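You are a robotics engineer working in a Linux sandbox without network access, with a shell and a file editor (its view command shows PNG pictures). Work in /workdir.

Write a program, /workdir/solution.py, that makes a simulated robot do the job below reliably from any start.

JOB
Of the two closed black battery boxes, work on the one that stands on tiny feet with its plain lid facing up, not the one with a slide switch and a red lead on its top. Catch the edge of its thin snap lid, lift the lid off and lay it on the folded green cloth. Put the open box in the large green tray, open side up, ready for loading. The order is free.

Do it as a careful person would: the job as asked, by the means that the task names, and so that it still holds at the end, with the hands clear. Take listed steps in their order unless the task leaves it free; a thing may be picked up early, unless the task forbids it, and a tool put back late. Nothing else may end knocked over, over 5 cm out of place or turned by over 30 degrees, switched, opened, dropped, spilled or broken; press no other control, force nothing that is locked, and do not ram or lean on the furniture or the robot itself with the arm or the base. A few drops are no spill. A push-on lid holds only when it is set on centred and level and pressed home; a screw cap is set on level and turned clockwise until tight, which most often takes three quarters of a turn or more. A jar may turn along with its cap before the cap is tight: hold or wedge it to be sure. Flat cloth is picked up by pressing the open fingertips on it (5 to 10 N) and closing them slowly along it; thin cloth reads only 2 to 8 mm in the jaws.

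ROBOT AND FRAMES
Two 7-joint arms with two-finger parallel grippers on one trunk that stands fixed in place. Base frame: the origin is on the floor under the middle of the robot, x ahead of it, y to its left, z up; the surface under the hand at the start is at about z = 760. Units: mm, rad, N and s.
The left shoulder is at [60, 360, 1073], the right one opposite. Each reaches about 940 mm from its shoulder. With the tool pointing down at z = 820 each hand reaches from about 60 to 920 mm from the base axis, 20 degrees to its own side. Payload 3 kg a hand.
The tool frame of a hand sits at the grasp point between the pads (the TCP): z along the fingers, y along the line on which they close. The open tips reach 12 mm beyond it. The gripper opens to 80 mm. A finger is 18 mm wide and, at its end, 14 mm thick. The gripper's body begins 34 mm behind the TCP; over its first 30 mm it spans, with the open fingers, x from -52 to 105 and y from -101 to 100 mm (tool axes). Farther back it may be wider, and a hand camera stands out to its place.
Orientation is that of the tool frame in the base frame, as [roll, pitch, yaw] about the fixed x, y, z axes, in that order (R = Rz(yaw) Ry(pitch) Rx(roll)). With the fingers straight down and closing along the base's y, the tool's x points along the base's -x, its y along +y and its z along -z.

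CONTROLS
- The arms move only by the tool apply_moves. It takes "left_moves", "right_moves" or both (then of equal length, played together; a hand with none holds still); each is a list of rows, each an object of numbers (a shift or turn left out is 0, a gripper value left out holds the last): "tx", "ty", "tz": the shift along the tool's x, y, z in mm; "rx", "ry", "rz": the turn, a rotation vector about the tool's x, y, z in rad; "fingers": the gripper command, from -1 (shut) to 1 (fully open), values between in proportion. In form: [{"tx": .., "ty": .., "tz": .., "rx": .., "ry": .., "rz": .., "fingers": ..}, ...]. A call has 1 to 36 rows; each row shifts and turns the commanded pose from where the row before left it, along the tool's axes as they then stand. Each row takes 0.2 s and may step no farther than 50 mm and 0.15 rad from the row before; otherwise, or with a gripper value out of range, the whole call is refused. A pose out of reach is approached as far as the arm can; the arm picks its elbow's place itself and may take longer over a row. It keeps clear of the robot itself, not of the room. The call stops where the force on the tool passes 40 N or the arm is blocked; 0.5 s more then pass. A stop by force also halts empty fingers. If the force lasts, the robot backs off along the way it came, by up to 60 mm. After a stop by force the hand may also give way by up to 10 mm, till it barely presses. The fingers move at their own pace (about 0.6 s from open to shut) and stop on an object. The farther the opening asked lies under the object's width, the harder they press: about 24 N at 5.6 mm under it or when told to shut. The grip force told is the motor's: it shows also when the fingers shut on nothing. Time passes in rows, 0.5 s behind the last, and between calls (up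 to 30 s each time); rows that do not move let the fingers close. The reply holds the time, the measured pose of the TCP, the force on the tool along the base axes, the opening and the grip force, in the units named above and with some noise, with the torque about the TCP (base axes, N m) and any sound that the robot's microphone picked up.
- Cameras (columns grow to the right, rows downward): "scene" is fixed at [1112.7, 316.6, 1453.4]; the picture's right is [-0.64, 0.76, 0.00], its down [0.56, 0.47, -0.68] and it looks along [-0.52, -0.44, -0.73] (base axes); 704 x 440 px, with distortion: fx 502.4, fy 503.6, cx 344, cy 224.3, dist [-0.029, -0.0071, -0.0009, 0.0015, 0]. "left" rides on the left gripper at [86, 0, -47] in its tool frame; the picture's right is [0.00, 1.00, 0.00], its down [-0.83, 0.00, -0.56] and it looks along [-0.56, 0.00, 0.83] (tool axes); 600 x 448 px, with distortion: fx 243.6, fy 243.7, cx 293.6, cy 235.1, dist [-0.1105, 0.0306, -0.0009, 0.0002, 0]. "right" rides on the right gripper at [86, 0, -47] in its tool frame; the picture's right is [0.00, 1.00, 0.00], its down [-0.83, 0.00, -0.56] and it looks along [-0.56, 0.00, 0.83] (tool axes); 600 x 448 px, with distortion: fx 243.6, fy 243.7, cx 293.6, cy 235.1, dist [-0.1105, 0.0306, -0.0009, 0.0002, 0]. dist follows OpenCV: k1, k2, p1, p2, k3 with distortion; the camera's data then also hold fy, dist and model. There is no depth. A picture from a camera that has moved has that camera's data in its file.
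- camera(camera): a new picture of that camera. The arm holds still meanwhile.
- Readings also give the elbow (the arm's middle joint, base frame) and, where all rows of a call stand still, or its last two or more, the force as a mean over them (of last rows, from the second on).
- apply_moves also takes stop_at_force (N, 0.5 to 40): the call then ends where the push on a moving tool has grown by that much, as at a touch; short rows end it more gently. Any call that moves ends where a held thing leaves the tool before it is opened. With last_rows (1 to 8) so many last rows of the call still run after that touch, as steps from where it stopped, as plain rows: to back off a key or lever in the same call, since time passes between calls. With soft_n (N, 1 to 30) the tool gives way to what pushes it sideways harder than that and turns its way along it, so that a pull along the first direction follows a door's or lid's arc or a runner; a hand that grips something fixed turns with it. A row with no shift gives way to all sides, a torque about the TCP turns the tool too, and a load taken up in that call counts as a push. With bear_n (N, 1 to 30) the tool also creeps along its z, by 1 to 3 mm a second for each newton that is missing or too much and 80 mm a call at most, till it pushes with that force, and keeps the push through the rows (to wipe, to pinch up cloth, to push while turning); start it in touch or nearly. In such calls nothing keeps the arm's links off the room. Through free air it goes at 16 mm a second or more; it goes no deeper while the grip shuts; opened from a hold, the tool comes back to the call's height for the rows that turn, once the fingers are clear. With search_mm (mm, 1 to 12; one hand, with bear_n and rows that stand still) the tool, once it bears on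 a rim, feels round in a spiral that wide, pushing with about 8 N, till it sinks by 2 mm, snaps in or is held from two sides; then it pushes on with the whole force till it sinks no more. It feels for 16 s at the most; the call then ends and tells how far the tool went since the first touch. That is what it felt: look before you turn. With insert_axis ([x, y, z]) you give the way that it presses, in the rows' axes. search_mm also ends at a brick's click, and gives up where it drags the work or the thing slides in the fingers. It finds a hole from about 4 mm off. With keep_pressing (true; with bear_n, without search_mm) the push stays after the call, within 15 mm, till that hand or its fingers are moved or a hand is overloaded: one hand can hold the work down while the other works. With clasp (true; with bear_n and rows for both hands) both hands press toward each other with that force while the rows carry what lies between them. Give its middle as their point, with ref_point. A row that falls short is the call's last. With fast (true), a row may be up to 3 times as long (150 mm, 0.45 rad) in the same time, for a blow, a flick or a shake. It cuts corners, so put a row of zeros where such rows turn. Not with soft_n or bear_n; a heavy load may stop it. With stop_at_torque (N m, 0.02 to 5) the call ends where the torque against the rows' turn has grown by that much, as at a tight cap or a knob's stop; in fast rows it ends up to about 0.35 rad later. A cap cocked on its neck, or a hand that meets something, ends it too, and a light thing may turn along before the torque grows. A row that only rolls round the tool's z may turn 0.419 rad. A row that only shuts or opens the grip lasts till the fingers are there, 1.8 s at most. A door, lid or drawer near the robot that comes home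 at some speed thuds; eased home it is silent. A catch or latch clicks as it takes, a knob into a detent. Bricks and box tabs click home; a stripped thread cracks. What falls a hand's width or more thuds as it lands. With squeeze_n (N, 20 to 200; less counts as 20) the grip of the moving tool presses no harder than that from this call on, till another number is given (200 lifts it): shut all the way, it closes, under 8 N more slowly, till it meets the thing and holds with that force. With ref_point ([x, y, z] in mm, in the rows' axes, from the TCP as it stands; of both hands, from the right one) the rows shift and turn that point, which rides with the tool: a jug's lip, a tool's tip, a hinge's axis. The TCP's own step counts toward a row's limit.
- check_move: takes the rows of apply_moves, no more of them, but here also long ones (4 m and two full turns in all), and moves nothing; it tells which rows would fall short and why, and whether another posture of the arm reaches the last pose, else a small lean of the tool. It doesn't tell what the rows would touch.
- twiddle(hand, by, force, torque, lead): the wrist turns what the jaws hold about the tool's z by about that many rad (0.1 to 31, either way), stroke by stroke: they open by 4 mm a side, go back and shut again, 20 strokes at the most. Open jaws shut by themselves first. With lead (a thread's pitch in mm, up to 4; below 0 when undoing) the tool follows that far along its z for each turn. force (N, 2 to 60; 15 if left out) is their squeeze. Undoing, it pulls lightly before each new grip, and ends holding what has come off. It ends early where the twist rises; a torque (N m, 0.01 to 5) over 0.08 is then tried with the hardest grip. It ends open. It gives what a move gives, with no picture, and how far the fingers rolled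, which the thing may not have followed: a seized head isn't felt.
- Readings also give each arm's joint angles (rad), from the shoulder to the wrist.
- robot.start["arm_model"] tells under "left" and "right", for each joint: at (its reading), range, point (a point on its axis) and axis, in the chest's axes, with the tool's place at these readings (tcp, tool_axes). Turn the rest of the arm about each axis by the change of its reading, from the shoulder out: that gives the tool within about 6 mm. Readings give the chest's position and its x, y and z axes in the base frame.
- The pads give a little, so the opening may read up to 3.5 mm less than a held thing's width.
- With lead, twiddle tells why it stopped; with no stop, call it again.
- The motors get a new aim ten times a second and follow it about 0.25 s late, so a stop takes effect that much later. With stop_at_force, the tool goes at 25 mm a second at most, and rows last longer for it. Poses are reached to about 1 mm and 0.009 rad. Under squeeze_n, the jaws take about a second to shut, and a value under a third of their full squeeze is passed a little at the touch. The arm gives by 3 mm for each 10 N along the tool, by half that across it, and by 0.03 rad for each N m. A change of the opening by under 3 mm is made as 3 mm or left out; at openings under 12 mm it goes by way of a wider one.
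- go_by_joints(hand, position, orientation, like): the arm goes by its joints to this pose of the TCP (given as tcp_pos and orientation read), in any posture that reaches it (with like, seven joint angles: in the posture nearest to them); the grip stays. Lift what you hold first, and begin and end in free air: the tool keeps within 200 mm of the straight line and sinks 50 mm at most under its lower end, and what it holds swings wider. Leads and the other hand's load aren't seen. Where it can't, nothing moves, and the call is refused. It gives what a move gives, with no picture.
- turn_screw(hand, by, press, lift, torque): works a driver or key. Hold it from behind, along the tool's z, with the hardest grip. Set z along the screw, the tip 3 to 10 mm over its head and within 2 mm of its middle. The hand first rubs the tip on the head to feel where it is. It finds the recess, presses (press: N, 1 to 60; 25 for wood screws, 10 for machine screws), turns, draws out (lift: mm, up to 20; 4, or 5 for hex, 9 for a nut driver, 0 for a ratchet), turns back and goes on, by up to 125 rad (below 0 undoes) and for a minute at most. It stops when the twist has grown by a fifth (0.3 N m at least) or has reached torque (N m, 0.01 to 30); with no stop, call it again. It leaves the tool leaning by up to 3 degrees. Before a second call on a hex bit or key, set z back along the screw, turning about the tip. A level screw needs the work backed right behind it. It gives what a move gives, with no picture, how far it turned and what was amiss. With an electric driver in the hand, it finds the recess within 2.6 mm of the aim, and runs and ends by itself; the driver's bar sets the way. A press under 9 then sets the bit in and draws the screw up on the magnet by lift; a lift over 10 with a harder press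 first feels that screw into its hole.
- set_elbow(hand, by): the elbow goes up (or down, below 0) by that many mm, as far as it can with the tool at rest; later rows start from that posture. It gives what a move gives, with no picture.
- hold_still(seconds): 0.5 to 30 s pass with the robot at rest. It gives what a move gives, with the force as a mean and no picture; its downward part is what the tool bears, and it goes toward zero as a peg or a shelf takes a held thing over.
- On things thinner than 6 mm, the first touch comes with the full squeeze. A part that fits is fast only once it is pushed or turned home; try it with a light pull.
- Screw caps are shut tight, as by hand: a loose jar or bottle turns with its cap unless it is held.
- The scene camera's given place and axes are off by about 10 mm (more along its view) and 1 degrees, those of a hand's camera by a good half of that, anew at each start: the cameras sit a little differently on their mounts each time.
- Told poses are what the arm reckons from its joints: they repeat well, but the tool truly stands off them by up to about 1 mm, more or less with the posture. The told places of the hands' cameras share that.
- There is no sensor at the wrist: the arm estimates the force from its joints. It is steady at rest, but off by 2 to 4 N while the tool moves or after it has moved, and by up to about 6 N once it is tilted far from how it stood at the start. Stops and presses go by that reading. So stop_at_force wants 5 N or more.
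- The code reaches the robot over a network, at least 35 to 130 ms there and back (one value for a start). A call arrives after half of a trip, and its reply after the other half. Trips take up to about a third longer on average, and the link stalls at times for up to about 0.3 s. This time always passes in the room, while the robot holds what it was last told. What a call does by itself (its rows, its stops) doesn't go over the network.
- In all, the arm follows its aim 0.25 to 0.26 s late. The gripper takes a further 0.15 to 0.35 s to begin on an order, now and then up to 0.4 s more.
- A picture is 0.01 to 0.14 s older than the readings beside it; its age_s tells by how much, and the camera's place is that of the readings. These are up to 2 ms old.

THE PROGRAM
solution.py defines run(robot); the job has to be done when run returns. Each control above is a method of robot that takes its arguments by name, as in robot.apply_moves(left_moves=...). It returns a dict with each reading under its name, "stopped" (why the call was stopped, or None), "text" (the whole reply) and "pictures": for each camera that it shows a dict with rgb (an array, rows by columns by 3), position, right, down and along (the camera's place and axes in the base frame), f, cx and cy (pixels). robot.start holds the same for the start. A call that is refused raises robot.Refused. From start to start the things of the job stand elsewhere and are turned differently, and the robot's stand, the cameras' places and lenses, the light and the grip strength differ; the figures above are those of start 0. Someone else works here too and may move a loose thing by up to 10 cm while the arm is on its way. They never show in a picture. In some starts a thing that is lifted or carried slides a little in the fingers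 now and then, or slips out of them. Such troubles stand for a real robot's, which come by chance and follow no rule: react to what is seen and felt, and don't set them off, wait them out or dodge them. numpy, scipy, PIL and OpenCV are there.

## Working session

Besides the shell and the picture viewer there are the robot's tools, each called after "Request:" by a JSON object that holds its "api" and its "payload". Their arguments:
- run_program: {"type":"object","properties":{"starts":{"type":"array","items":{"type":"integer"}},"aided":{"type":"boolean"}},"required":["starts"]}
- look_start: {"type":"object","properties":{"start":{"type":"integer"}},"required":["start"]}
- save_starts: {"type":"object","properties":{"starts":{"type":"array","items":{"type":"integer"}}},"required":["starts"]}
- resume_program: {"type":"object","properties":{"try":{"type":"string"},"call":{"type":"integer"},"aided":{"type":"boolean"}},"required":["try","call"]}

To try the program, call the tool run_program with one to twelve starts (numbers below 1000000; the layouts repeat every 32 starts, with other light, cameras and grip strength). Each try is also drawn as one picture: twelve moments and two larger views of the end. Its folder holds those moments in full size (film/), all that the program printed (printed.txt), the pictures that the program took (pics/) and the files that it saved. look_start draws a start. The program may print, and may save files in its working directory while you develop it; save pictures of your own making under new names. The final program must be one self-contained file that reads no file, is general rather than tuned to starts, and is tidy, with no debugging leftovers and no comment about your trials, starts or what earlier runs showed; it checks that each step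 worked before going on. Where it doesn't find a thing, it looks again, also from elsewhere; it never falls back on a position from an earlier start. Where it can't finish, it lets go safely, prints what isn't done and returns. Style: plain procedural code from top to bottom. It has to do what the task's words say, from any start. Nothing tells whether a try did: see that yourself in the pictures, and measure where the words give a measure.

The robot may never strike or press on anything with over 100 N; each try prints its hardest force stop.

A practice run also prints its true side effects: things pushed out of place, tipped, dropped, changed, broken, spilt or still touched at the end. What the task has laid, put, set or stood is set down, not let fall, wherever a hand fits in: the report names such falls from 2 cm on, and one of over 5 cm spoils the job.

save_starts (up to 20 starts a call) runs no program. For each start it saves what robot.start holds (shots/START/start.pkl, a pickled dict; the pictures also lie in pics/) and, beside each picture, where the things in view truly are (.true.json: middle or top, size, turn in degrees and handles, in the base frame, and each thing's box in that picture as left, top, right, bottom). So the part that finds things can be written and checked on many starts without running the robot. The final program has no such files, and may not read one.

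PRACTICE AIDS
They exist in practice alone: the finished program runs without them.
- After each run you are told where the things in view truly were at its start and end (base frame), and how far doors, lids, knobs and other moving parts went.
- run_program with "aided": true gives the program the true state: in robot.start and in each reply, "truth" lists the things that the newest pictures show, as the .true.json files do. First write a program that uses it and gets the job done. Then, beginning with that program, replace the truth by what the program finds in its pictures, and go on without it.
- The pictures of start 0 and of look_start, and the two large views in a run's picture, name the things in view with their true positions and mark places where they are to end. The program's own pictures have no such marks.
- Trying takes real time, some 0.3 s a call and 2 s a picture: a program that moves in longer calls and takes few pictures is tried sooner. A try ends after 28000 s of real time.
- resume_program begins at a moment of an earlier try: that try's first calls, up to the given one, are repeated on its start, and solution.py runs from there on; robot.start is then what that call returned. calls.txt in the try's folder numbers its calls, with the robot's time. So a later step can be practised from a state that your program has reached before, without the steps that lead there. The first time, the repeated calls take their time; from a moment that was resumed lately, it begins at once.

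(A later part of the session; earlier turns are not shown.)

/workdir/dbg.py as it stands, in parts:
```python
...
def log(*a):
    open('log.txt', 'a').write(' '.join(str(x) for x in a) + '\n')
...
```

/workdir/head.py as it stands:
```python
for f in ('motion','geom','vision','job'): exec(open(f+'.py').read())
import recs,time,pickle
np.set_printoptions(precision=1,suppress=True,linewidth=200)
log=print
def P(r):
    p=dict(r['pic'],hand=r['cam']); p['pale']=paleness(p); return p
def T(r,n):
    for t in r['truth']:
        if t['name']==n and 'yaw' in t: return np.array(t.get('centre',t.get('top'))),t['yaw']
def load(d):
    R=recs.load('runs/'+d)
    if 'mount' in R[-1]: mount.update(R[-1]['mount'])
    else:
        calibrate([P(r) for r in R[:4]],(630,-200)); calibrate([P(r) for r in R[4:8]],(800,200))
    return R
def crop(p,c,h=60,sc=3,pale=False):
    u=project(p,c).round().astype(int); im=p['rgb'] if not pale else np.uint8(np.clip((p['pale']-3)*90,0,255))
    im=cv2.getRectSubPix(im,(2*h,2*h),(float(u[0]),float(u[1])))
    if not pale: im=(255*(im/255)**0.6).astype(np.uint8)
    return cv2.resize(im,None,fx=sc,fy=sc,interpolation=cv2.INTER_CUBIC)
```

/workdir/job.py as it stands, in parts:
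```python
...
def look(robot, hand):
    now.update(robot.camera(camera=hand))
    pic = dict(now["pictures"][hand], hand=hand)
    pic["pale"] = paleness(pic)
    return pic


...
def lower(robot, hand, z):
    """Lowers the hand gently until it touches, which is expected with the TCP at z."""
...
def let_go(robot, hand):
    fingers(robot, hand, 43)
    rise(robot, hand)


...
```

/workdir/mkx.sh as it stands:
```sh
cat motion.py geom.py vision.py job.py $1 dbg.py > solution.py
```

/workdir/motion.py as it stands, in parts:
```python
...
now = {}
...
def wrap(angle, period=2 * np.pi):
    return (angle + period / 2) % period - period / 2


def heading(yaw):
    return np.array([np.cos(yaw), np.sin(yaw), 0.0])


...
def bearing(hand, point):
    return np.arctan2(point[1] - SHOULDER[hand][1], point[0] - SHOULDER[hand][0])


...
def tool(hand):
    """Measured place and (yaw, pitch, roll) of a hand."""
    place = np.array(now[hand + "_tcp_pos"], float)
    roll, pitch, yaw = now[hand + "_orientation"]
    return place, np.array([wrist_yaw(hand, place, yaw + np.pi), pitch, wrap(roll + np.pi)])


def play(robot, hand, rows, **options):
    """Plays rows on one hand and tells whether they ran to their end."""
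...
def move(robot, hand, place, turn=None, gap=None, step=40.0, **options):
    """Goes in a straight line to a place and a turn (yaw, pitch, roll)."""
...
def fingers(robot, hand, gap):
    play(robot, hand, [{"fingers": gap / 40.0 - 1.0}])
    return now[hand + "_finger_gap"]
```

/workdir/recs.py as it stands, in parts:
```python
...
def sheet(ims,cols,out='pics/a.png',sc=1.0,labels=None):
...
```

View /workdir/pics/a.png

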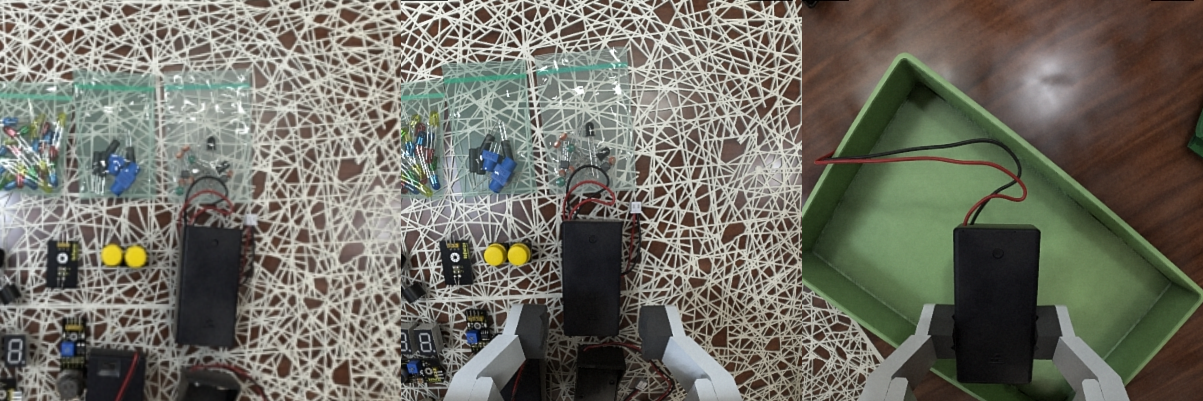

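```bash
cd /workdir && cat > x3.py <<'E'

_carry=carry
def carry(robot,hand,kind,offset,turn):
    ok=_carry(robot,hand,kind,offset,turn)
    if ok and kind=='tray':
        here=tool(hand)[0]; d=heading(bearing(hand,here)-np.radians(100))
        for s in (30,60,90,120,60,0):
            move(robot,hand,here+s*d,turn,step=10); look(robot,hand)
    return ok
E
./mkx.sh x3.py
```

```text
(no output)
```

Request:
{"api": "run_program", "payload": {"starts": [17,13,10], "aided": true}}

```text
start 17: the program ran to its end; ended at 137 s after 93 calls; force stops 0; side effects: none; picture: runs/021_start17/film.png
truly, at the start (base frame, mm): footed battery box middle [814.0, 123.0, 770.0], turned -94.0 degrees; folded cleaning cloth middle [645.0, -388.0, 770.0], turned 121.0 degrees; kit tray top [654.0, -141.0, 762.0], turned 24.0 degrees; kit tray middle [654.0, -141.0, 774.0], turned 24.0 degrees; purple nine volt battery middle [697.0, 216.0, 769.0], turned -89.0 degrees; alkaline battery middle [698.0, 239.0, 768.0], turned 3.0 degrees; alkaline battery middle [698.0, 253.0, 768.0], turned 3.0 degrees; red button cap middle [823.0, -273.0, 773.0], slid to -0.0 (shut 0.0, open 0.0); red jumper wire middle [665.0, 312.0, 762.0]; red battery lead middle [715.0, 152.0, 771.0]; green button cap middle [831.0, -293.0, 773.0], slid to -0.0 (shut 0.0, open 0.0); black battery lead middle [717.0, 154.0, 770.0]; red jumper wire middle [679.0, 314.0, 762.0]; propeller middle [508.0, -566.0, 804.0], turned to 0.0 degrees (shut 0.0, open 360.0); barrel plug middle [700.0, 103.0, 766.0], turned 123.0 degrees; black jumper wire middle [670.0, 353.0, 762.0]
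truly, at the end (base frame, mm): footed battery box middle [653.0, -143.0, 771.0], turned -122.0 degrees; folded cleaning cloth middle [645.0, -388.0, 770.0], turned 121.0 degrees; kit tray top [654.0, -141.0, 762.0], turned 23.0 degrees; propeller middle [508.0, -566.0, 804.0], turned to 0.0 degrees (shut 0.0, open 360.0); motor module middle [500.0, -560.0, 780.0], turned -90.0 degrees; lamp module middle [600.0, -560.0, 775.0], turned -90.0 degrees; footed battery box lid middle [639.0, -384.0, 781.0], turned -122.0 degrees; alkaline battery middle [698.0, 253.0, 768.0], turned 3.0 degrees; alkaline battery middle [698.0, 239.0, 768.0], turned 3.0 degrees; purple nine volt battery middle [697.0, 216.0, 769.0], turned -89.0 degrees; voltmeter module middle [700.0, -560.0, 771.0], turned -90.0 degrees; microphone board middle [747.0, 251.0, 766.0], turned -90.0 degrees; line sensor middle [782.0, 318.0, 765.0], turned -83.0 degrees; red battery lead middle [715.0, 152.0, 771.0]; black battery lead middle [717.0, 154.0, 770.0]; digit display middle [777.0, 251.0, 767.0], turned -93.0 degrees
truly, parts that move: red button cap slides from 0 (shut) to 0 (open) mm: -0 at the start, -0 to -0 on the way, -0 at the end; green button cap slides from 0 (shut) to 0 (open) mm: -0 at the start, -0 to -0 on the way, -0 at the end; propeller turns from 0 (shut) to 360 (open) degrees: 0 at the start, 0 to 0 on the way, 0 at the end; blue button cap slides from 0 (shut) to 0 (open) mm: -0 at the start, -0 to -0 on the way, -0 at the end; white button cap slides from 0 (shut) to 0 (open) mm: -0 at the start, -0 to -0 on the way, -0 at the end; yellow button cap slides from 0 (shut) to 0 (open) mm: -0 at the start, -0 to -0 on the way, -0 at the end; flat battery box switch slides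 from -3 (shut) to 0 (open) mm: -0 at the start, -0 to -0 on the way, -0 at the end
Done: the open box stands in the tray and its lid lies on the cloth.

start 13: the program ran to its end; ended at 170 s after 119 calls; force stops 0; side effects: none; picture: runs/021_start13/film.png
truly, at the start (base frame, mm): footed battery box middle [864.0, 173.0, 770.0], turned -94.0 degrees; folded cleaning cloth middle [663.0, -333.0, 770.0], turned 63.0 degrees; kit tray top [633.0, -90.0, 763.0], turned -90.0 degrees; red jumper wire middle [715.0, 362.0, 762.0]; black jumper wire middle [720.0, 403.0, 762.0]; red jumper wire middle [729.0, 364.0, 762.0]; kit tray middle [633.0, -90.0, 775.0], turned -90.0 degrees; alkaline battery middle [748.0, 303.0, 768.0], turned 3.0 degrees; orange jumper wire middle [736.0, 404.0, 762.0]; alkaline battery middle [748.0, 289.0, 768.0], turned 3.0 degrees; purple nine volt battery middle [747.0, 266.0, 769.0], turned -89.0 degrees; green jumper wire middle [742.0, 408.0, 762.0]; white jumper wire middle [748.0, 404.0, 762.0]; blue jumper wire middle [755.0, 408.0, 762.0]; yellow jumper wire middle [761.0, 399.0, 762.0]; microphone board middle [797.0, 301.0, 766.0], turned -90.0 degrees
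truly, at the end (base frame, mm): footed battery box middle [633.0, -92.0, 771.0], turned -120.0 degrees; folded cleaning cloth middle [663.0, -333.0, 770.0], turned 63.0 degrees; kit tray top [633.0, -91.0, 763.0], turned -90.0 degrees; propeller middle [558.0, -516.0, 804.0], turned to 0.0 degrees (shut 0.0, open 360.0); motor module middle [550.0, -510.0, 780.0], turned -90.0 degrees; lamp module middle [650.0, -510.0, 775.0], turned -90.0 degrees; red jumper wire middle [715.0, 362.0, 762.0]; red jumper wire middle [729.0, 364.0, 762.0]; alkaline battery middle [748.0, 303.0, 768.0], turned 3.0 degrees; alkaline battery middle [748.0, 289.0, 768.0], turned 3.0 degrees; purple nine volt battery middle [747.0, 266.0, 769.0], turned -89.0 degrees; footed battery box lid middle [655.0, -328.0, 781.0], turned -120.0 degrees; voltmeter module middle [750.0, -510.0, 771.0], turned -90.0 degrees; red battery lead middle [765.0, 202.0, 771.0]; black battery lead middle [767.0, 204.0, 770.0]; microphone board middle [797.0, 301.0, 766.0], turned -90.0 degrees
truly, parts that move: red button cap slides from 0 (shut) to 0 (open) mm: -0 at the start, -0 to -0 on the way, -0 at the end; green button cap slides from 0 (shut) to 0 (open) mm: -0 at the start, -0 to -0 on the way, -0 at the end; blue button cap slides from 0 (shut) to 0 (open) mm: -0 at the start, -0 to -0 on the way, -0 at the end; propeller turns from 0 (shut) to 360 (open) degrees: 0 at the start, 0 to 0 on the way, 0 at the end; yellow button cap slides from 0 (shut) to 0 (open) mm: -0 at the start, -0 to -0 on the way, -0 at the end; flat battery box switch slides from -3 (shut) to 0 (open) mm: -0 at the start, -0 to -0 on the way, -0 at the end; gas sensor trimmer turns from -120 (shut) to 120 (open) degrees: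 -0 at the start, -0 to -0 on the way, -0 at the end; microphone board trimmer turns from -120 (shut) to 120 (open) degrees: -0 at the start, -0 to -0 on the way, -0 at the end
Done: the open box stands in the tray and its lid lies on the cloth.

start 10: the program ran to its end; ended at 143 s after 93 calls; force stops 0; side effects: none; picture: runs/021_start10/film.png
truly, at the start (base frame, mm): footed battery box middle [864.0, 123.0, 770.0], turned -94.0 degrees; folded cleaning cloth middle [690.0, -407.0, 770.0], turned -75.0 degrees; kit tray top [674.0, -194.0, 762.0], turned -5.0 degrees; kit tray middle [674.0, -194.0, 774.0], turned -5.0 degrees; propeller middle [558.0, -566.0, 804.0], turned to 0.0 degrees (shut 0.0, open 360.0); motor module middle [550.0, -560.0, 780.0], turned -90.0 degrees; purple nine volt battery middle [747.0, 216.0, 769.0], turned -89.0 degrees; alkaline battery middle [748.0, 239.0, 768.0], turned 3.0 degrees; red jumper wire middle [715.0, 312.0, 762.0]; alkaline battery middle [748.0, 253.0, 768.0], turned 3.0 degrees; red battery lead middle [765.0, 152.0, 771.0]; barrel plug middle [750.0, 103.0, 766.0], turned 123.0 degrees; black battery lead middle [767.0, 154.0, 770.0]; lamp module middle [650.0, -560.0, 775.0], turned -90.0 degrees; red jumper wire middle [729.0, 314.0, 762.0]; black jumper wire middle [720.0, 353.0, 762.0]
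truly, at the end (base frame, mm): footed battery box middle [679.0, -193.0, 771.0], turned -121.0 degrees; folded cleaning cloth middle [690.0, -407.0, 770.0], turned -75.0 degrees; kit tray top [676.0, -190.0, 762.0], turned -5.0 degrees; propeller middle [558.0, -566.0, 804.0], turned to 0.0 degrees (shut 0.0, open 360.0); motor module middle [550.0, -560.0, 780.0], turned -90.0 degrees; lamp module middle [650.0, -560.0, 775.0], turned -90.0 degrees; footed battery box lid middle [688.0, -405.0, 781.0], turned -121.0 degrees; purple nine volt battery middle [747.0, 216.0, 769.0], turned -89.0 degrees; voltmeter module middle [750.0, -560.0, 771.0], turned -90.0 degrees; red battery lead middle [765.0, 152.0, 771.0]; black battery lead middle [767.0, 154.0, 770.0]; digit display middle [826.0, 234.0, 767.0], turned -89.0 degrees; flat battery box middle [789.0, 177.0, 771.0], turned 86.0 degrees; gas sensor middle [820.0, 202.0, 769.0], turned -92.0 degrees; barrel plug middle [750.0, 103.0, 766.0], turned -148.0 degrees; nine volt holder middle [784.0, 125.0, 771.0], turned -99.0 degrees
truly, parts that move: propeller turns from 0 (shut) to 360 (open) degrees: 0 at the start, 0 to 0 on the way, 0 at the end; red button cap slides from 0 (shut) to 0 (open) mm: -0 at the start, -0 to -0 on the way, -0 at the end; green button cap slides from 0 (shut) to 0 (open) mm: -0 at the start, -0 to -0 on the way, -0 at the end; blue button cap slides from 0 (shut) to 0 (open) mm: -0 at the start, -0 to -0 on the way, -0 at the end; yellow button cap slides from 0 (shut) to 0 (open) mm: -0 at the start, -0 to -0 on the way, -0 at the end; flat battery box switch slides from -3 (shut) to 0 (open) mm: -0 at the start, -0 to -0 on the way, -0 at the end; white button cap slides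 from 0 (shut) to 0 (open) mm: -0 at the start, -0 to -0 on the way, -0 at the end
Done: the open box stands in the tray and its lid lies on the cloth.
```

```bash
cd /workdir && python3 - <<'E'
exec(open('head.py').read())
ims=[];L=[]
for d in ['021_start17','021_start13','021_start10']:
    R=load(d)
    C=[r for r in R if r['cam']=='left' and 'carry' in r['who']]
    I=[r for r in R if r['cam']=='right' and 'inspect' in r['who']]
    for k,r in zip((60,90,120,'0b','in'),[C[2],C[3],C[4],C[6],I[0]]):
        ims.append(r['pic']['rgb'][:380,20:500]); L.append(f'{d[4:]} {k}')
recs.sheet(ims,5,sc=0.56,labels=L)
E
grep -E ' l move_box' runs/021_start10/log.txt | cut -c1-120 | sed -n 6,16p
```

```text
27 l move_box 45.5 [854.9, 123.2, 821.3] [-3.14, -0.433, -0.07] [-1.2, 1.8, -2.3] g 32.9 21.9 
28 l move_box 47.7 [847.9, 13.2, 822.2] [-3.14, -0.44, -0.068] [-0.7, 1.8, -2.9] g 32.9 21.7 
29 l move_box/carry/carry 51.5 [667.6, -190.4, 823.1] [3.136, -0.437, -0.52] [-1.7, 1.9, -2.0] g 32.9 21.9 
30 PIC 11 l move_box/carry/carry ('box', [676, -196, 816], -121, 1) ('box lid', [676, -196, 826], -121, 1)
31 l move_box/carry 53.4 [644.0, -208.8, 823.0] [-3.14, -0.431, -0.522] [-2.5, 1.6, -2.7] g 32.9 21.8 
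32 PIC 12 l move_box/carry ('box', [653, -215, 816], -121, 1) ('box lid', [653, -215, 826], -121, 1)
33 l move_box/carry 55.3 [620.7, -227.4, 823.0] [-3.135, -0.438, -0.532] [-0.9, 1.3, -2.0] g 32.9 22.1 
34 PIC 13 l move_box/carry ('box', [629, -234, 816], -121, 1) ('box lid', [629, -233, 826], -121, 1)
35 l move_box/carry 57.3 [596.0, -246.3, 822.7] [3.133, -0.436, -0.516] [-1.3, 1.6, -2.4] g 32.9 22.1 
36 PIC 14 l move_box/carry ('box', [605, -252, 816], -121, 1) ('box lid', [605, -252, 826], -120, 1)
37 l move_box/carry 59.1 [572.9, -263.7, 823.2] [-3.137, -0.438, -0.522] [-0.8, 1.7, -2.6] g 32.9 22.3 
```

View /workdir/pics/a.png

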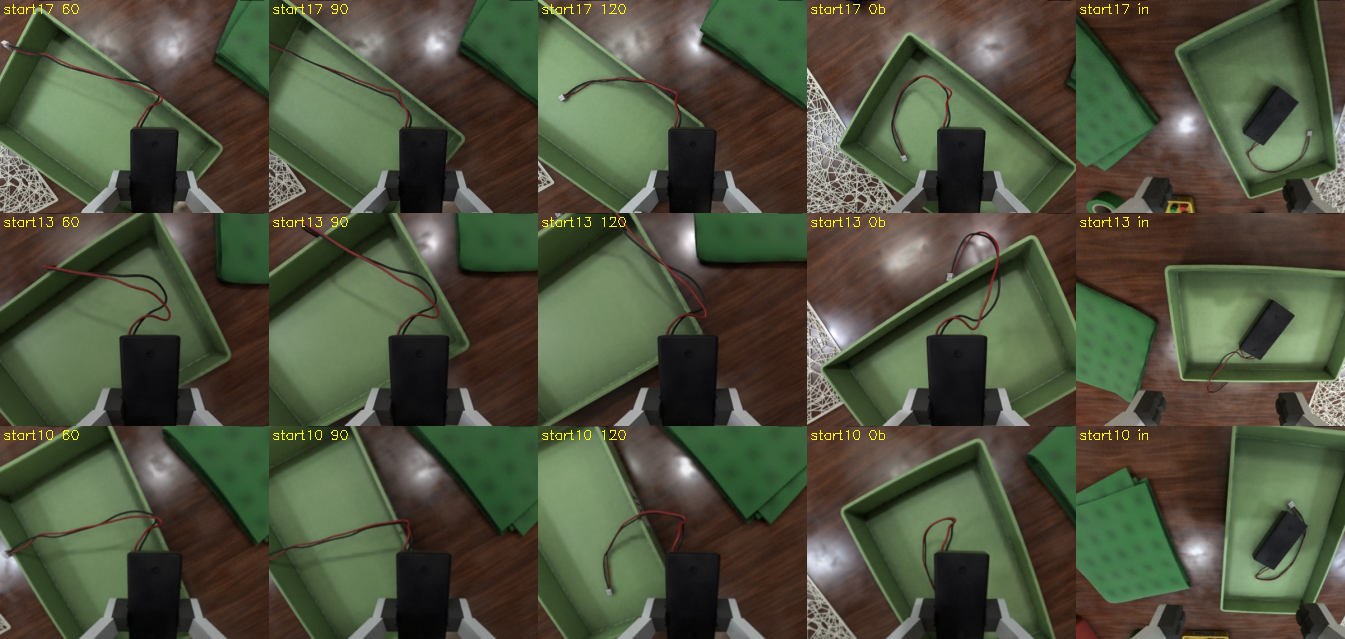

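```bash
cd /workdir
for s in 17 10 13; do grep -B1 -E '  pinch' runs/021_start$s/log.txt | cut -c1-100 | tail -2; done
cat > x1.py <<'E'

def truth(robot,name):
    r=robot.camera(camera='right')
    t=[t for t in r['truth'] if t['name']==name][0]
    return np.array(t['centre']),np.radians(t['yaw']+90)
def work(robot):
    h='right'
    p,t=tool(h); LID='footed battery box lid'
    move(robot,h,p+[0,0,26],step=3)
    for spot,z,mode in (((595,-168),774.5,'plain'),((595,-168),774.5,'bear'),((595,-168),774.5,'plain'),((480,-250),772,'plain'),((480,-250),772,'up'),((480,-250),772,'ends'),((645,-388),792,'plain'),((645,-388),792,'bear')):
        turn=(np.radians(114-180) if spot[0]==595 else tool(h)[1][0],0)
        move(robot,h,[*spot,816],turn,step=20); lower(robot,h,z); gap=now['right_finger_gap']; fingers(robot,h,43 if gap<40 else 79); move(robot,h,[*spot,840],step=20)
        c,yaw=truth(robot,LID); turn=(wrap(yaw+(np.pi/2 if mode=='ends' else 0),np.pi),0)
        move(robot,h,[*c[:2],810],turn,gap=80 if mode=='ends' else 41); zt=lower(robot,h,z)
        if mode=='bear': play(robot,h,[{}]*6,bear_n=2)
        if mode=='up': move(robot,h,tool(h)[0]+[0,0,0.6])
        z1=tool(h)[0][2]; f=now['right_force']
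        g=fingers(robot,h,0); z2=tool(h)[0][2]
        move(robot,h,[*c[:2],816],step=5)
        log('RES',mode,c,round(zt,1),round(z1,1),round(z2,1),f,g,now['right_finger_gap'],truth(robot,LID)[0])
        if now['right_finger_gap']<20: return
E
./mkx.sh x1.py
```

```text
68 r lift_lid/fingers 105.4 [653.5, -143.3, 791.7] [3.138, 0.0, 2.579] [0.4, 3.0, 0.0] g 32.0 22.1  
  pinch 793.6 2.0 1.9 32.0 heard: pop
68 r lift_lid/fingers 109.9 [680.2, -193.5, 791.5] [-3.141, 0.002, 2.604] [-0.7, 1.5, -0.5] g 31.9 2
  pinch 793.3 2.2 1.8 31.9 heard: pop
94 r lift_lid/fingers 137.8 [633.4, -90.9, 792.3] [3.14, 0.002, 2.613] [1.7, -0.4, 2.8] g 31.7 43.3 
  pinch 794.2 2.1 1.9 31.7 heard: pop
```

Request:
{"api": "resume_program", "payload": {"try": "021_start17", "call": 68, "aided": true}}

```text
start 17: the program ran to its end; ended at 275 s after 103 calls; force stops 0; side effects: box a/cap is still touched; picture: runs/022_start17/film.png
truly, at the start (base frame, mm): footed battery box middle [814.0, 123.0, 770.0], turned -94.0 degrees; folded cleaning cloth middle [645.0, -388.0, 770.0], turned 121.0 degrees; kit tray top [654.0, -141.0, 762.0], turned 24.0 degrees; kit tray middle [654.0, -141.0, 774.0], turned 24.0 degrees; purple nine volt battery middle [697.0, 216.0, 769.0], turned -89.0 degrees; alkaline battery middle [698.0, 239.0, 768.0], turned 3.0 degrees; alkaline battery middle [698.0, 253.0, 768.0], turned 3.0 degrees; red button cap middle [823.0, -273.0, 773.0], slid to -0.0 (shut 0.0, open 0.0); red jumper wire middle [665.0, 312.0, 762.0]; red battery lead middle [715.0, 152.0, 771.0]; green button cap middle [831.0, -293.0, 773.0], slid to -0.0 (shut 0.0, open 0.0); black battery lead middle [717.0, 154.0, 770.0]; red jumper wire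 middle [679.0, 314.0, 762.0]; propeller middle [508.0, -566.0, 804.0], turned to 0.0 degrees (shut 0.0, open 360.0); barrel plug middle [700.0, 103.0, 766.0], turned 123.0 degrees; black jumper wire middle [670.0, 353.0, 762.0]
truly, at the end (base frame, mm): footed battery box middle [654.0, -143.0, 771.0], turned -124.0 degrees; folded cleaning cloth middle [645.0, -388.0, 770.0], turned 121.0 degrees; kit tray top [654.0, -141.0, 762.0], turned 23.0 degrees; footed battery box lid middle [497.0, -500.0, 988.0], turned -90.0 degrees; propeller middle [508.0, -566.0, 804.0], turned to 0.0 degrees (shut 0.0, open 360.0); motor module middle [500.0, -560.0, 780.0], turned -90.0 degrees; lamp module middle [600.0, -560.0, 775.0], turned -90.0 degrees; red jumper wire middle [665.0, 312.0, 762.0]; black jumper wire middle [670.0, 353.0, 762.0]; red jumper wire middle [679.0, 314.0, 762.0]; orange jumper wire middle [686.0, 354.0, 762.0]; green jumper wire middle [692.0, 358.0, 762.0]; white jumper wire middle [698.0, 353.0, 762.0]; blue jumper wire middle [705.0, 358.0, 762.0]; alkaline battery middle [698.0, 253.0, 768.0], turned 3.0 degrees; yellow jumper wire middle [711.0, 348.0, 762.0]
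truly, parts that move: red button cap slides from 0 (shut) to 0 (open) mm: -0 at the start, -0 to -0 on the way, -0 at the end; green button cap slides from 0 (shut) to 0 (open) mm: -0 at the start, -0 to -0 on the way, -0 at the end; propeller turns from 0 (shut) to 360 (open) degrees: 0 at the start, 0 to 0 on the way, 0 at the end; blue button cap slides from 0 (shut) to 0 (open) mm: -0 at the start, -0 to -0 on the way, -0 at the end; white button cap slides from 0 (shut) to 0 (open) mm: -0 at the start, -0 to -0 on the way, -0 at the end; yellow button cap slides from 0 (shut) to 0 (open) mm: -0 at the start, -0 to -0 on the way, -0 at the end
Done: the open box stands in the tray and its lid lies on the cloth.
```

```bash
cd /workdir && grep -E 'RES|PIC|Err' runs/022_start17/log.txt | tr -d "'" | cut -c1-130
```

```text
7 PIC 0 r truth (box, [652, -144, 771], -123, 0) (box lid, [593, -169, 763], -156, 0)
13 PIC 1 r truth (box, [653, -143, 771], -123, 0) (box lid, [594, -170, 804], -156, 0)
RES plain [ 593. -169.  763.] 774.5 774.5 774.5 [-0.1, -0.2, 1.2] 32.0 32.0 [ 594. -170.  804.]
19 PIC 2 r truth (box, [653, -143, 771], -123, 0) (box lid, [595, -167, 763], -155, 0)
26 PIC 3 r truth (box, [653, -143, 771], -124, 0) (box lid, [595, -168, 804], -155, 0)
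RES bear [ 595. -167.  763.] 774.4 774.4 774.5 [0.2, 1.9, 2.5] 32.0 32.0 [ 595. -168.  804.]
32 PIC 4 r truth (box, [653, -143, 771], -124, 0) (box lid, [595, -168, 763], -156, 0)
38 PIC 5 r truth (box, [654, -143, 771], -124, 0) (box lid, [594, -168, 805], -156, 0)
RES plain [ 595. -168.  763.] 774.4 774.4 774.4 [2.4, 0.5, -0.5] 32.0 32.0 [ 594. -168.  805.]
44 PIC 6 r truth (box, [654, -143, 771], -124, 0) (box lid, [479, -249, 761], -156, 0)
50 PIC 7 r truth (box, [654, -143, 771], -124, 0) (box lid, [479, -248, 805], -156, 2)
RES plain [ 479. -249.  761.] 772.7 772.7 772.6 [3.3, 0.7, -0.9] 32.0 32.0 [ 479. -248.  805.]
56 PIC 8 r truth (box, [654, -143, 771], -124, 0) (box lid, [480, -250, 761], -156, 0)
63 PIC 9 r truth (box, [654, -143, 771], -124, 0) (box lid, [479, -249, 804], -156, 3)
RES up [ 480. -250.  761.] 772.5 772.5 773.5 [1.1, 3.6, 0.7] 32.0 32.0 [ 479. -249.  804.]
69 PIC 10 r truth (box, [654, -143, 771], -124, 0) (box lid, [480, -249, 761], -156, 0)
75 PIC 11 r truth (box, [654, -143, 771], -124, 0) (box lid, [479, -249, 805], -156, 1)
RES ends [ 480. -249.  761.] 772.4 772.4 772.4 [-0.3, 1.5, 1.0] 66.7 66.7 [ 479. -249.  805.]
81 PIC 12 r truth (box, [654, -143, 771], -124, 0) (box lid, [644, -388, 781], -156, 0)
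87 PIC 13 r truth (box, [654, -143, 771], -124, 0) (box lid, [643, -388, 805], -156, 1)
RES plain [ 644. -388.  781.] 792.7 792.7 792.8 [1.2, 1.1, -1.0] 32.0 32.0 [ 643. -388.  805.]
93 PIC 14 r truth (box, [654, -143, 771], -124, 0) (box lid, [645, -388, 781], -156, 0)
100 PIC 15 r truth (box, [654, -143, 771], -124, 0) (box lid, [645, -388, 803], -156, 0)
RES bear [ 645. -388.  781.] 792.8 792.8 793.2 [-0.7, 1.5, 0.9] 32.0 32.0 [ 645. -388.  803.]
```

```bash
cd /workdir
cat > x4.py <<'E'

def truth(robot,name='footed battery box'):
    r=robot.camera(camera='right')
    t=[t for t in r['truth'] if t['name']==name and 'yaw' in t and 'centre' in t][0]
    return np.array(t['centre']),np.radians(t['yaw']+90),t['tilt']
def work(robot):
    h='right'
    p,t=tool(h)
    move(robot,h,p+[0,0,26],step=3)
    move(robot,h,[645,-388,816],step=20); lower(robot,h,792); let_go(robot,h)
    d=heading(np.radians(-135)); turn=(np.radians(-30),0)
    for s in (25,0,-45)*7:
        move(robot,h,[650,-140,880],turn)
        tray=truth(robot,'kit tray')[0]
        c,yaw,tilt=truth(robot)
        if tilt>20: log('RES tipped',c,tilt); return
        tn=(turn[0]+wrap(yaw-turn[0]),0)
        move(robot,h,[*c[:2],815],tn,gap=44); move(robot,h,[*c[:2],781],tn,step=8,stop_at_force=10); fingers(robot,h,0)
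        move(robot,h,[*c[:2],824],step=10)
        move(robot,h,np.array([*tray[:2],824])-170*d,turn,step=25)
        goal=np.array([*tray[:2],824])+s*(d if s>=0 else -heading(np.radians(24)))
        move(robot,h,goal,turn,step=20)
        lower(robot,h,781); c0,y0,t0=truth(robot); g=now['right_finger_gap']
        fingers(robot,h,43); move(robot,h,[*goal[:2],850],step=15)
        robot.hold_still(seconds=6)
        c1,y1,t1=truth(robot)
        log('RES',s,g,c0,t0,'->',c1-c0,round(np.degrees(wrap(y1-y0))),t1)
E
./mkx.sh x4.py; grep -B1 -E '  pinch' runs/014_start9/log.txt | cut -c1-100 | tail -2
```

```text
55 r lift_lid/fingers 96.4 [650.8, -89.1, 793.2] [3.136, -0.002, 2.614] [-0.8, -0.3, 2.0] g 32.1  he
  pinch 794.1 2.0 0.9 32.1 heard: pop
```

Request:
{"api": "resume_program", "payload": {"try": "014_start17", "call": 52, "aided": true}}

```text
start 17: the program ran to its end; ended at 200 s after 60 calls; force stops 0; side effects: box a tipped; picture: runs/023_start17/film.png
truly, at the start (base frame, mm): footed battery box middle [814.0, 123.0, 770.0], turned -94.0 degrees; folded cleaning cloth middle [645.0, -388.0, 770.0], turned 121.0 degrees; kit tray top [654.0, -141.0, 762.0], turned 24.0 degrees; kit tray middle [654.0, -141.0, 774.0], turned 24.0 degrees; purple nine volt battery middle [697.0, 216.0, 769.0], turned -89.0 degrees; alkaline battery middle [698.0, 239.0, 768.0], turned 3.0 degrees; alkaline battery middle [698.0, 253.0, 768.0], turned 3.0 degrees; red button cap middle [823.0, -273.0, 773.0], slid to -0.0 (shut 0.0, open 0.0); red jumper wire middle [665.0, 312.0, 762.0]; red battery lead middle [715.0, 152.0, 771.0]; green button cap middle [831.0, -293.0, 773.0], slid to -0.0 (shut 0.0, open 0.0); black battery lead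 middle [717.0, 154.0, 770.0]; red jumper wire middle [679.0, 314.0, 762.0]; propeller middle [508.0, -566.0, 804.0], turned to 0.0 degrees (shut 0.0, open 360.0); barrel plug middle [700.0, 103.0, 766.0], turned 123.0 degrees; black jumper wire middle [670.0, 353.0, 762.0]
truly, at the end (base frame, mm): footed battery box middle [700.0, -149.0, 778.0], turned -129.0 degrees; folded cleaning cloth middle [644.0, -388.0, 770.0], turned 121.0 degrees; kit tray top [657.0, -151.0, 762.0], turned 22.0 degrees; propeller middle [508.0, -566.0, 804.0], turned to 0.0 degrees (shut 0.0, open 360.0); motor module middle [500.0, -560.0, 780.0], turned -90.0 degrees; lamp module middle [600.0, -560.0, 775.0], turned -90.0 degrees; red jumper wire middle [665.0, 312.0, 762.0]; black jumper wire middle [670.0, 353.0, 762.0]; red jumper wire middle [679.0, 314.0, 762.0]; orange jumper wire middle [686.0, 354.0, 762.0]; green jumper wire middle [692.0, 358.0, 762.0]; white jumper wire middle [698.0, 353.0, 762.0]; footed battery box lid middle [643.0, -388.0, 781.0], turned -122.0 degrees; alkaline battery middle [698.0, 253.0, 768.0], turned 3.0 degrees; blue jumper wire middle [705.0, 358.0, 762.0]; yellow jumper wire middle [711.0, 348.0, 762.0]
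truly, parts that move: red button cap slides from 0 (shut) to 0 (open) mm: -0 at the start, -0 to -0 on the way, -0 at the end; green button cap slides from 0 (shut) to 0 (open) mm: -0 at the start, -0 to -0 on the way, -0 at the end; propeller turns from 0 (shut) to 360 (open) degrees: 0 at the start, 0 to 0 on the way, 0 at the end; blue button cap slides from 0 (shut) to 0 (open) mm: -0 at the start, -0 to -0 on the way, -0 at the end; white button cap slides from 0 (shut) to 0 (open) mm: -0 at the start, -0 to -0 on the way, -0 at the end; yellow button cap slides from 0 (shut) to 0 (open) mm: -0 at the start, -0 to -0 on the way, -0 at the end
Done: the open box stands in the tray and its lid lies on the cloth.
```

```bash
cd /workdir && grep -E 'RES|Err' runs/023_start17/log.txt | tr -d "'" | cut -c1-130
```

```text
RES 25 32.2 [ 638. -167.  771.] 0 -> [ 0. -1.  0.] 0 0
RES 0 32.2 [ 654. -148.  771.] 0 -> [0. 0. 0.] 0 0
RES -45 32.4 [ 697. -131.  773.] 4 -> [  3. -18.   5.] -10 90
RES tipped [ 700. -149.  778.] 90
```

```bash
cd /workdir && python3 - <<'E'
import recs
R=recs.load('runs/023_start17')
recs.sheet([R[i]['pic']['rgb'][:400,50:550] for i in (1,4,8,10,11,12)],3,sc=0.85,labels=(1,4,8,10,11,12))
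E
```

```text
(no output)
```

View /workdir/pics/a.png

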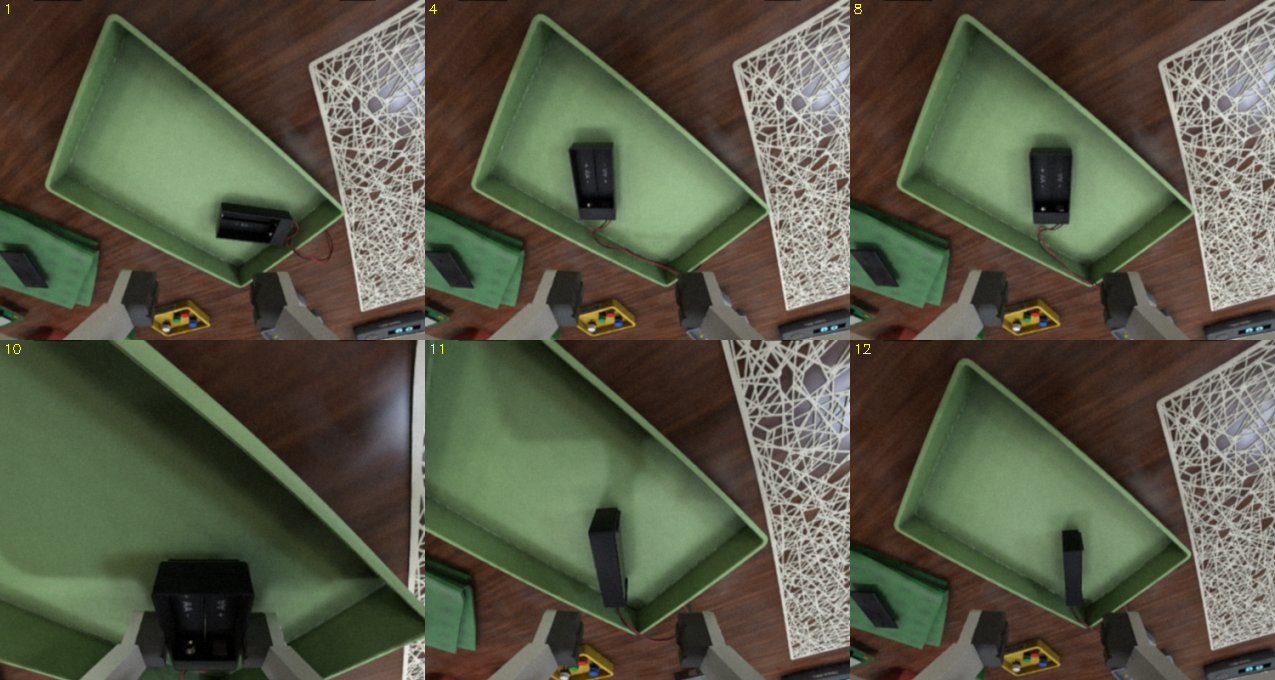

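```bash
cd /workdir
for d in runs/01[34]_* runs/021_*; do echo -n "${d:5} "; grep -E '^[0-9]+ l move_box.*heard' $d/log.txt | sed -E 's/^([0-9]+) l ([a-z_\/]+) [0-9.]+ \[[0-9.-]+, [0-9.-]+, ([0-9]+)[^]]*\].* g ([0-9.]+) ([0-9.]+).*heard: (.*)/\2@\3 g\4 F\5 \6;/; s/move_box/mb/' | tr '\n' ' '; echo; done; python3 - <<'E'
import json,numpy as np
for s in range(32):
    o={}
    for c in ('scene','left','right'):
        for t in json.load(open(f'shots/{s}/pics/000_{c}.true.json'))['things']:
            if t['name'] in('kit tray','footed battery box','folded cleaning cloth') and 'centre' in t: o[t['name'][:3]]=(int(t['centre'][0]),int(t['centre'][1]),int(t['yaw'])%180)
    k=o.get('kit'); print(s,o.get('foo',())[:2],k,o.get('fol',())[:2],int(np.hypot(k[0]-60,k[1]-360)) if k else '',end=' | ' if s%2==0 else '\n')
E
```

```text
013_start7 29 l mb/carry 47.0 [572.9, -85.1, 821.7] [3.141, -0.436, -0.522] [1.5, 0.6, 0.2] g 32.8  heard: pop 33 l mb/let_go/fingers 53.4 [572.5, -85.4, 779.6] [3.141, -0.435, -0.522] [1.9, -0.1, -0.9] g 42.6  heard: snap 
013_start8 
014_start10 29 l mb/carry 53.4 [666.7, -189.2, 822.0] [3.14, -0.435, -0.529] [-2.7, 2.1, -3.0] g 32.9  heard: pop 33 l mb/let_go/fingers 60.5 [666.8, -190.3, 777.8] [3.138, -0.433, -0.529] [-2.1, 1.5, 1.0] g 42.8  heard: snap 
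014_start11 29 l mb/carry 48.9 [658.9, -127.5, 822.6] [-3.141, -0.431, -0.52] [1.5, 1.5, -0.4] g 32.5  heard: pop 33 l mb/let_go/fingers 55.6 [658.9, -128.0, 779.2] [-3.142, -0.438, -0.52] [1.0, 0.8, 2.3] g 42.5  heard: snap 
014_start12 29 l mb/carry 51.0 [617.1, -148.7, 822.6] [3.138, -0.432, -0.52] [0.0, 1.3, -1.6] g 32.8  heard: pop 33 l mb/let_go/fingers 57.9 [617.8, -148.7, 778.7] [3.138, -0.432, -0.52] [0.2, 0.8, -0.4] g 42.8  heard: snap 
014_start13 29 l mb/carry 51.5 [623.5, -85.3, 822.4] [3.141, -0.428, -0.527] [0.7, 0.2, 0.2] g 32.6  heard: pop 33 l mb/let_go/fingers 58.4 [623.7, -85.3, 777.7] [-3.14, -0.424, -0.525] [0.1, 0.3, 3.0] g 42.6  heard: snap 
014_start14 
014_start15 29 l mb/carry 51.2 [638.5, -81.3, 821.5] [-3.138, -0.421, -0.527] [-0.2, -0.5, 1.2] g 32.7  heard: pop 33 l mb/let_go/fingers 57.8 [639.0, -81.9, 779.3] [-3.141, -0.431, -0.524] [1.1, 0.2, 0.7] g 42.7  heard: snap 
014_start16 49 l mb/carry 96.6 [645.8, -98.7, 822.8] [-3.136, -0.431, -0.524] [-0.4, 2.4, -1.5] g 32.7  heard: pop 
014_start17 
014_start20 30 l mb/carry 59.7 [688.0, -203.3, 822.7] [3.14, -0.433, -0.529] [1.2, -0.1, 0.9] g 32.5  heard: pop 34 l mb/let_go/fingers 66.3 [688.4, -203.5, 777.1] [-3.14, -0.43, -0.531] [0.3, -1.3, 3.6] g 42.5  heard: snap 
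014_start9 29 l mb/carry 53.8 [641.3, -83.5, 822.1] [3.14, -0.442, -0.522] [2.4, -1.7, 1.1] g 32.7  heard: pop 33 l mb/let_go/fingers 60.4 [641.4, -83.3, 778.8] [3.14, -0.44, -0.522] [0.8, -0.3, 4.1] g 42.9  heard: snap 
021_start10 mb/fingers@776 g32.9 F21.9 pop; mb/let_go/fingers@777 g42.8 F0.1 snap; 
021_start13 mb/carry@821 g32.5 F42.9 pop; 
021_start17 mb/carry@821 g32.9 F22.1 pop; mb/let_go/fingers@780 g42.8 F0.0 snap; 
0 (864, 123) (716, -119, 2) (658, -371) 812 | 1 (814, 123) None (651, -384) 
2 (814, 123) None (627, -398)  | 3 (814, 123) (651, -131, 4) (614, -336) 768
4 (764, 123) (551, -156, 173) (551, -387) 712 | 5 (864, 123) (660, -160, 9) (704, -371) 793
6 (864, 173) (709, -86, 166) (633, -305) 787 | 7 (814, 173) (583, -90, 90) (601, -346) 689
8 (764, 123) None (612, -357)  | 9 (864, 173) (648, -88, 26) (689, -334) 739
10 (864, 123) (674, -194, 175) (690, -407) 826 | 11 (864, 123) None (695, -375) 
12 (814, 123) (625, -153, 174) (643, -370) 763 | 13 (864, 173) (633, -90, 90) (663, -333) 728
14 (814, 123) (616, -150, 99) (657, -409) 754 | 15 (864, 173) (648, -85, 154) (631, -341) 737
16 (814, 123) (655, -101, 179) (666, -308) 752 | 17 (814, 123) (654, -141, 24) (645, -388) 777
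18 (764, 173) (595, -110, 166) (583, -340) 712 | 19 (764, 173) (575, -88, 93) (601, -326) 682
20 (864, 73) (699, -209, 9) (638, -422) 855 | 21 (864, 123) (633, -140, 90) (670, -369) 760
22 (764, 173) (590, -65, 3) (541, -343) 679 | 23 (864, 123) None (702, -411) 
24 (814, 123) (698, -115, 8) (583, -399) 795 | 25 (814, 123) (617, -128, 71) (653, -385) 740
26 (814, 123) None (644, -377)  | 27 (864, 123) None (684, -391) 
28 (864, 73) (689, -171, 153) (656, -447) 823 | 29 (814, 73) (607, -196, 94) (651, -453) 779
30 (864, 73) (633, -190, 90) (660, -418) 794 | 31 (814, 173) (583, -90, 90) (646, -319) 689
```

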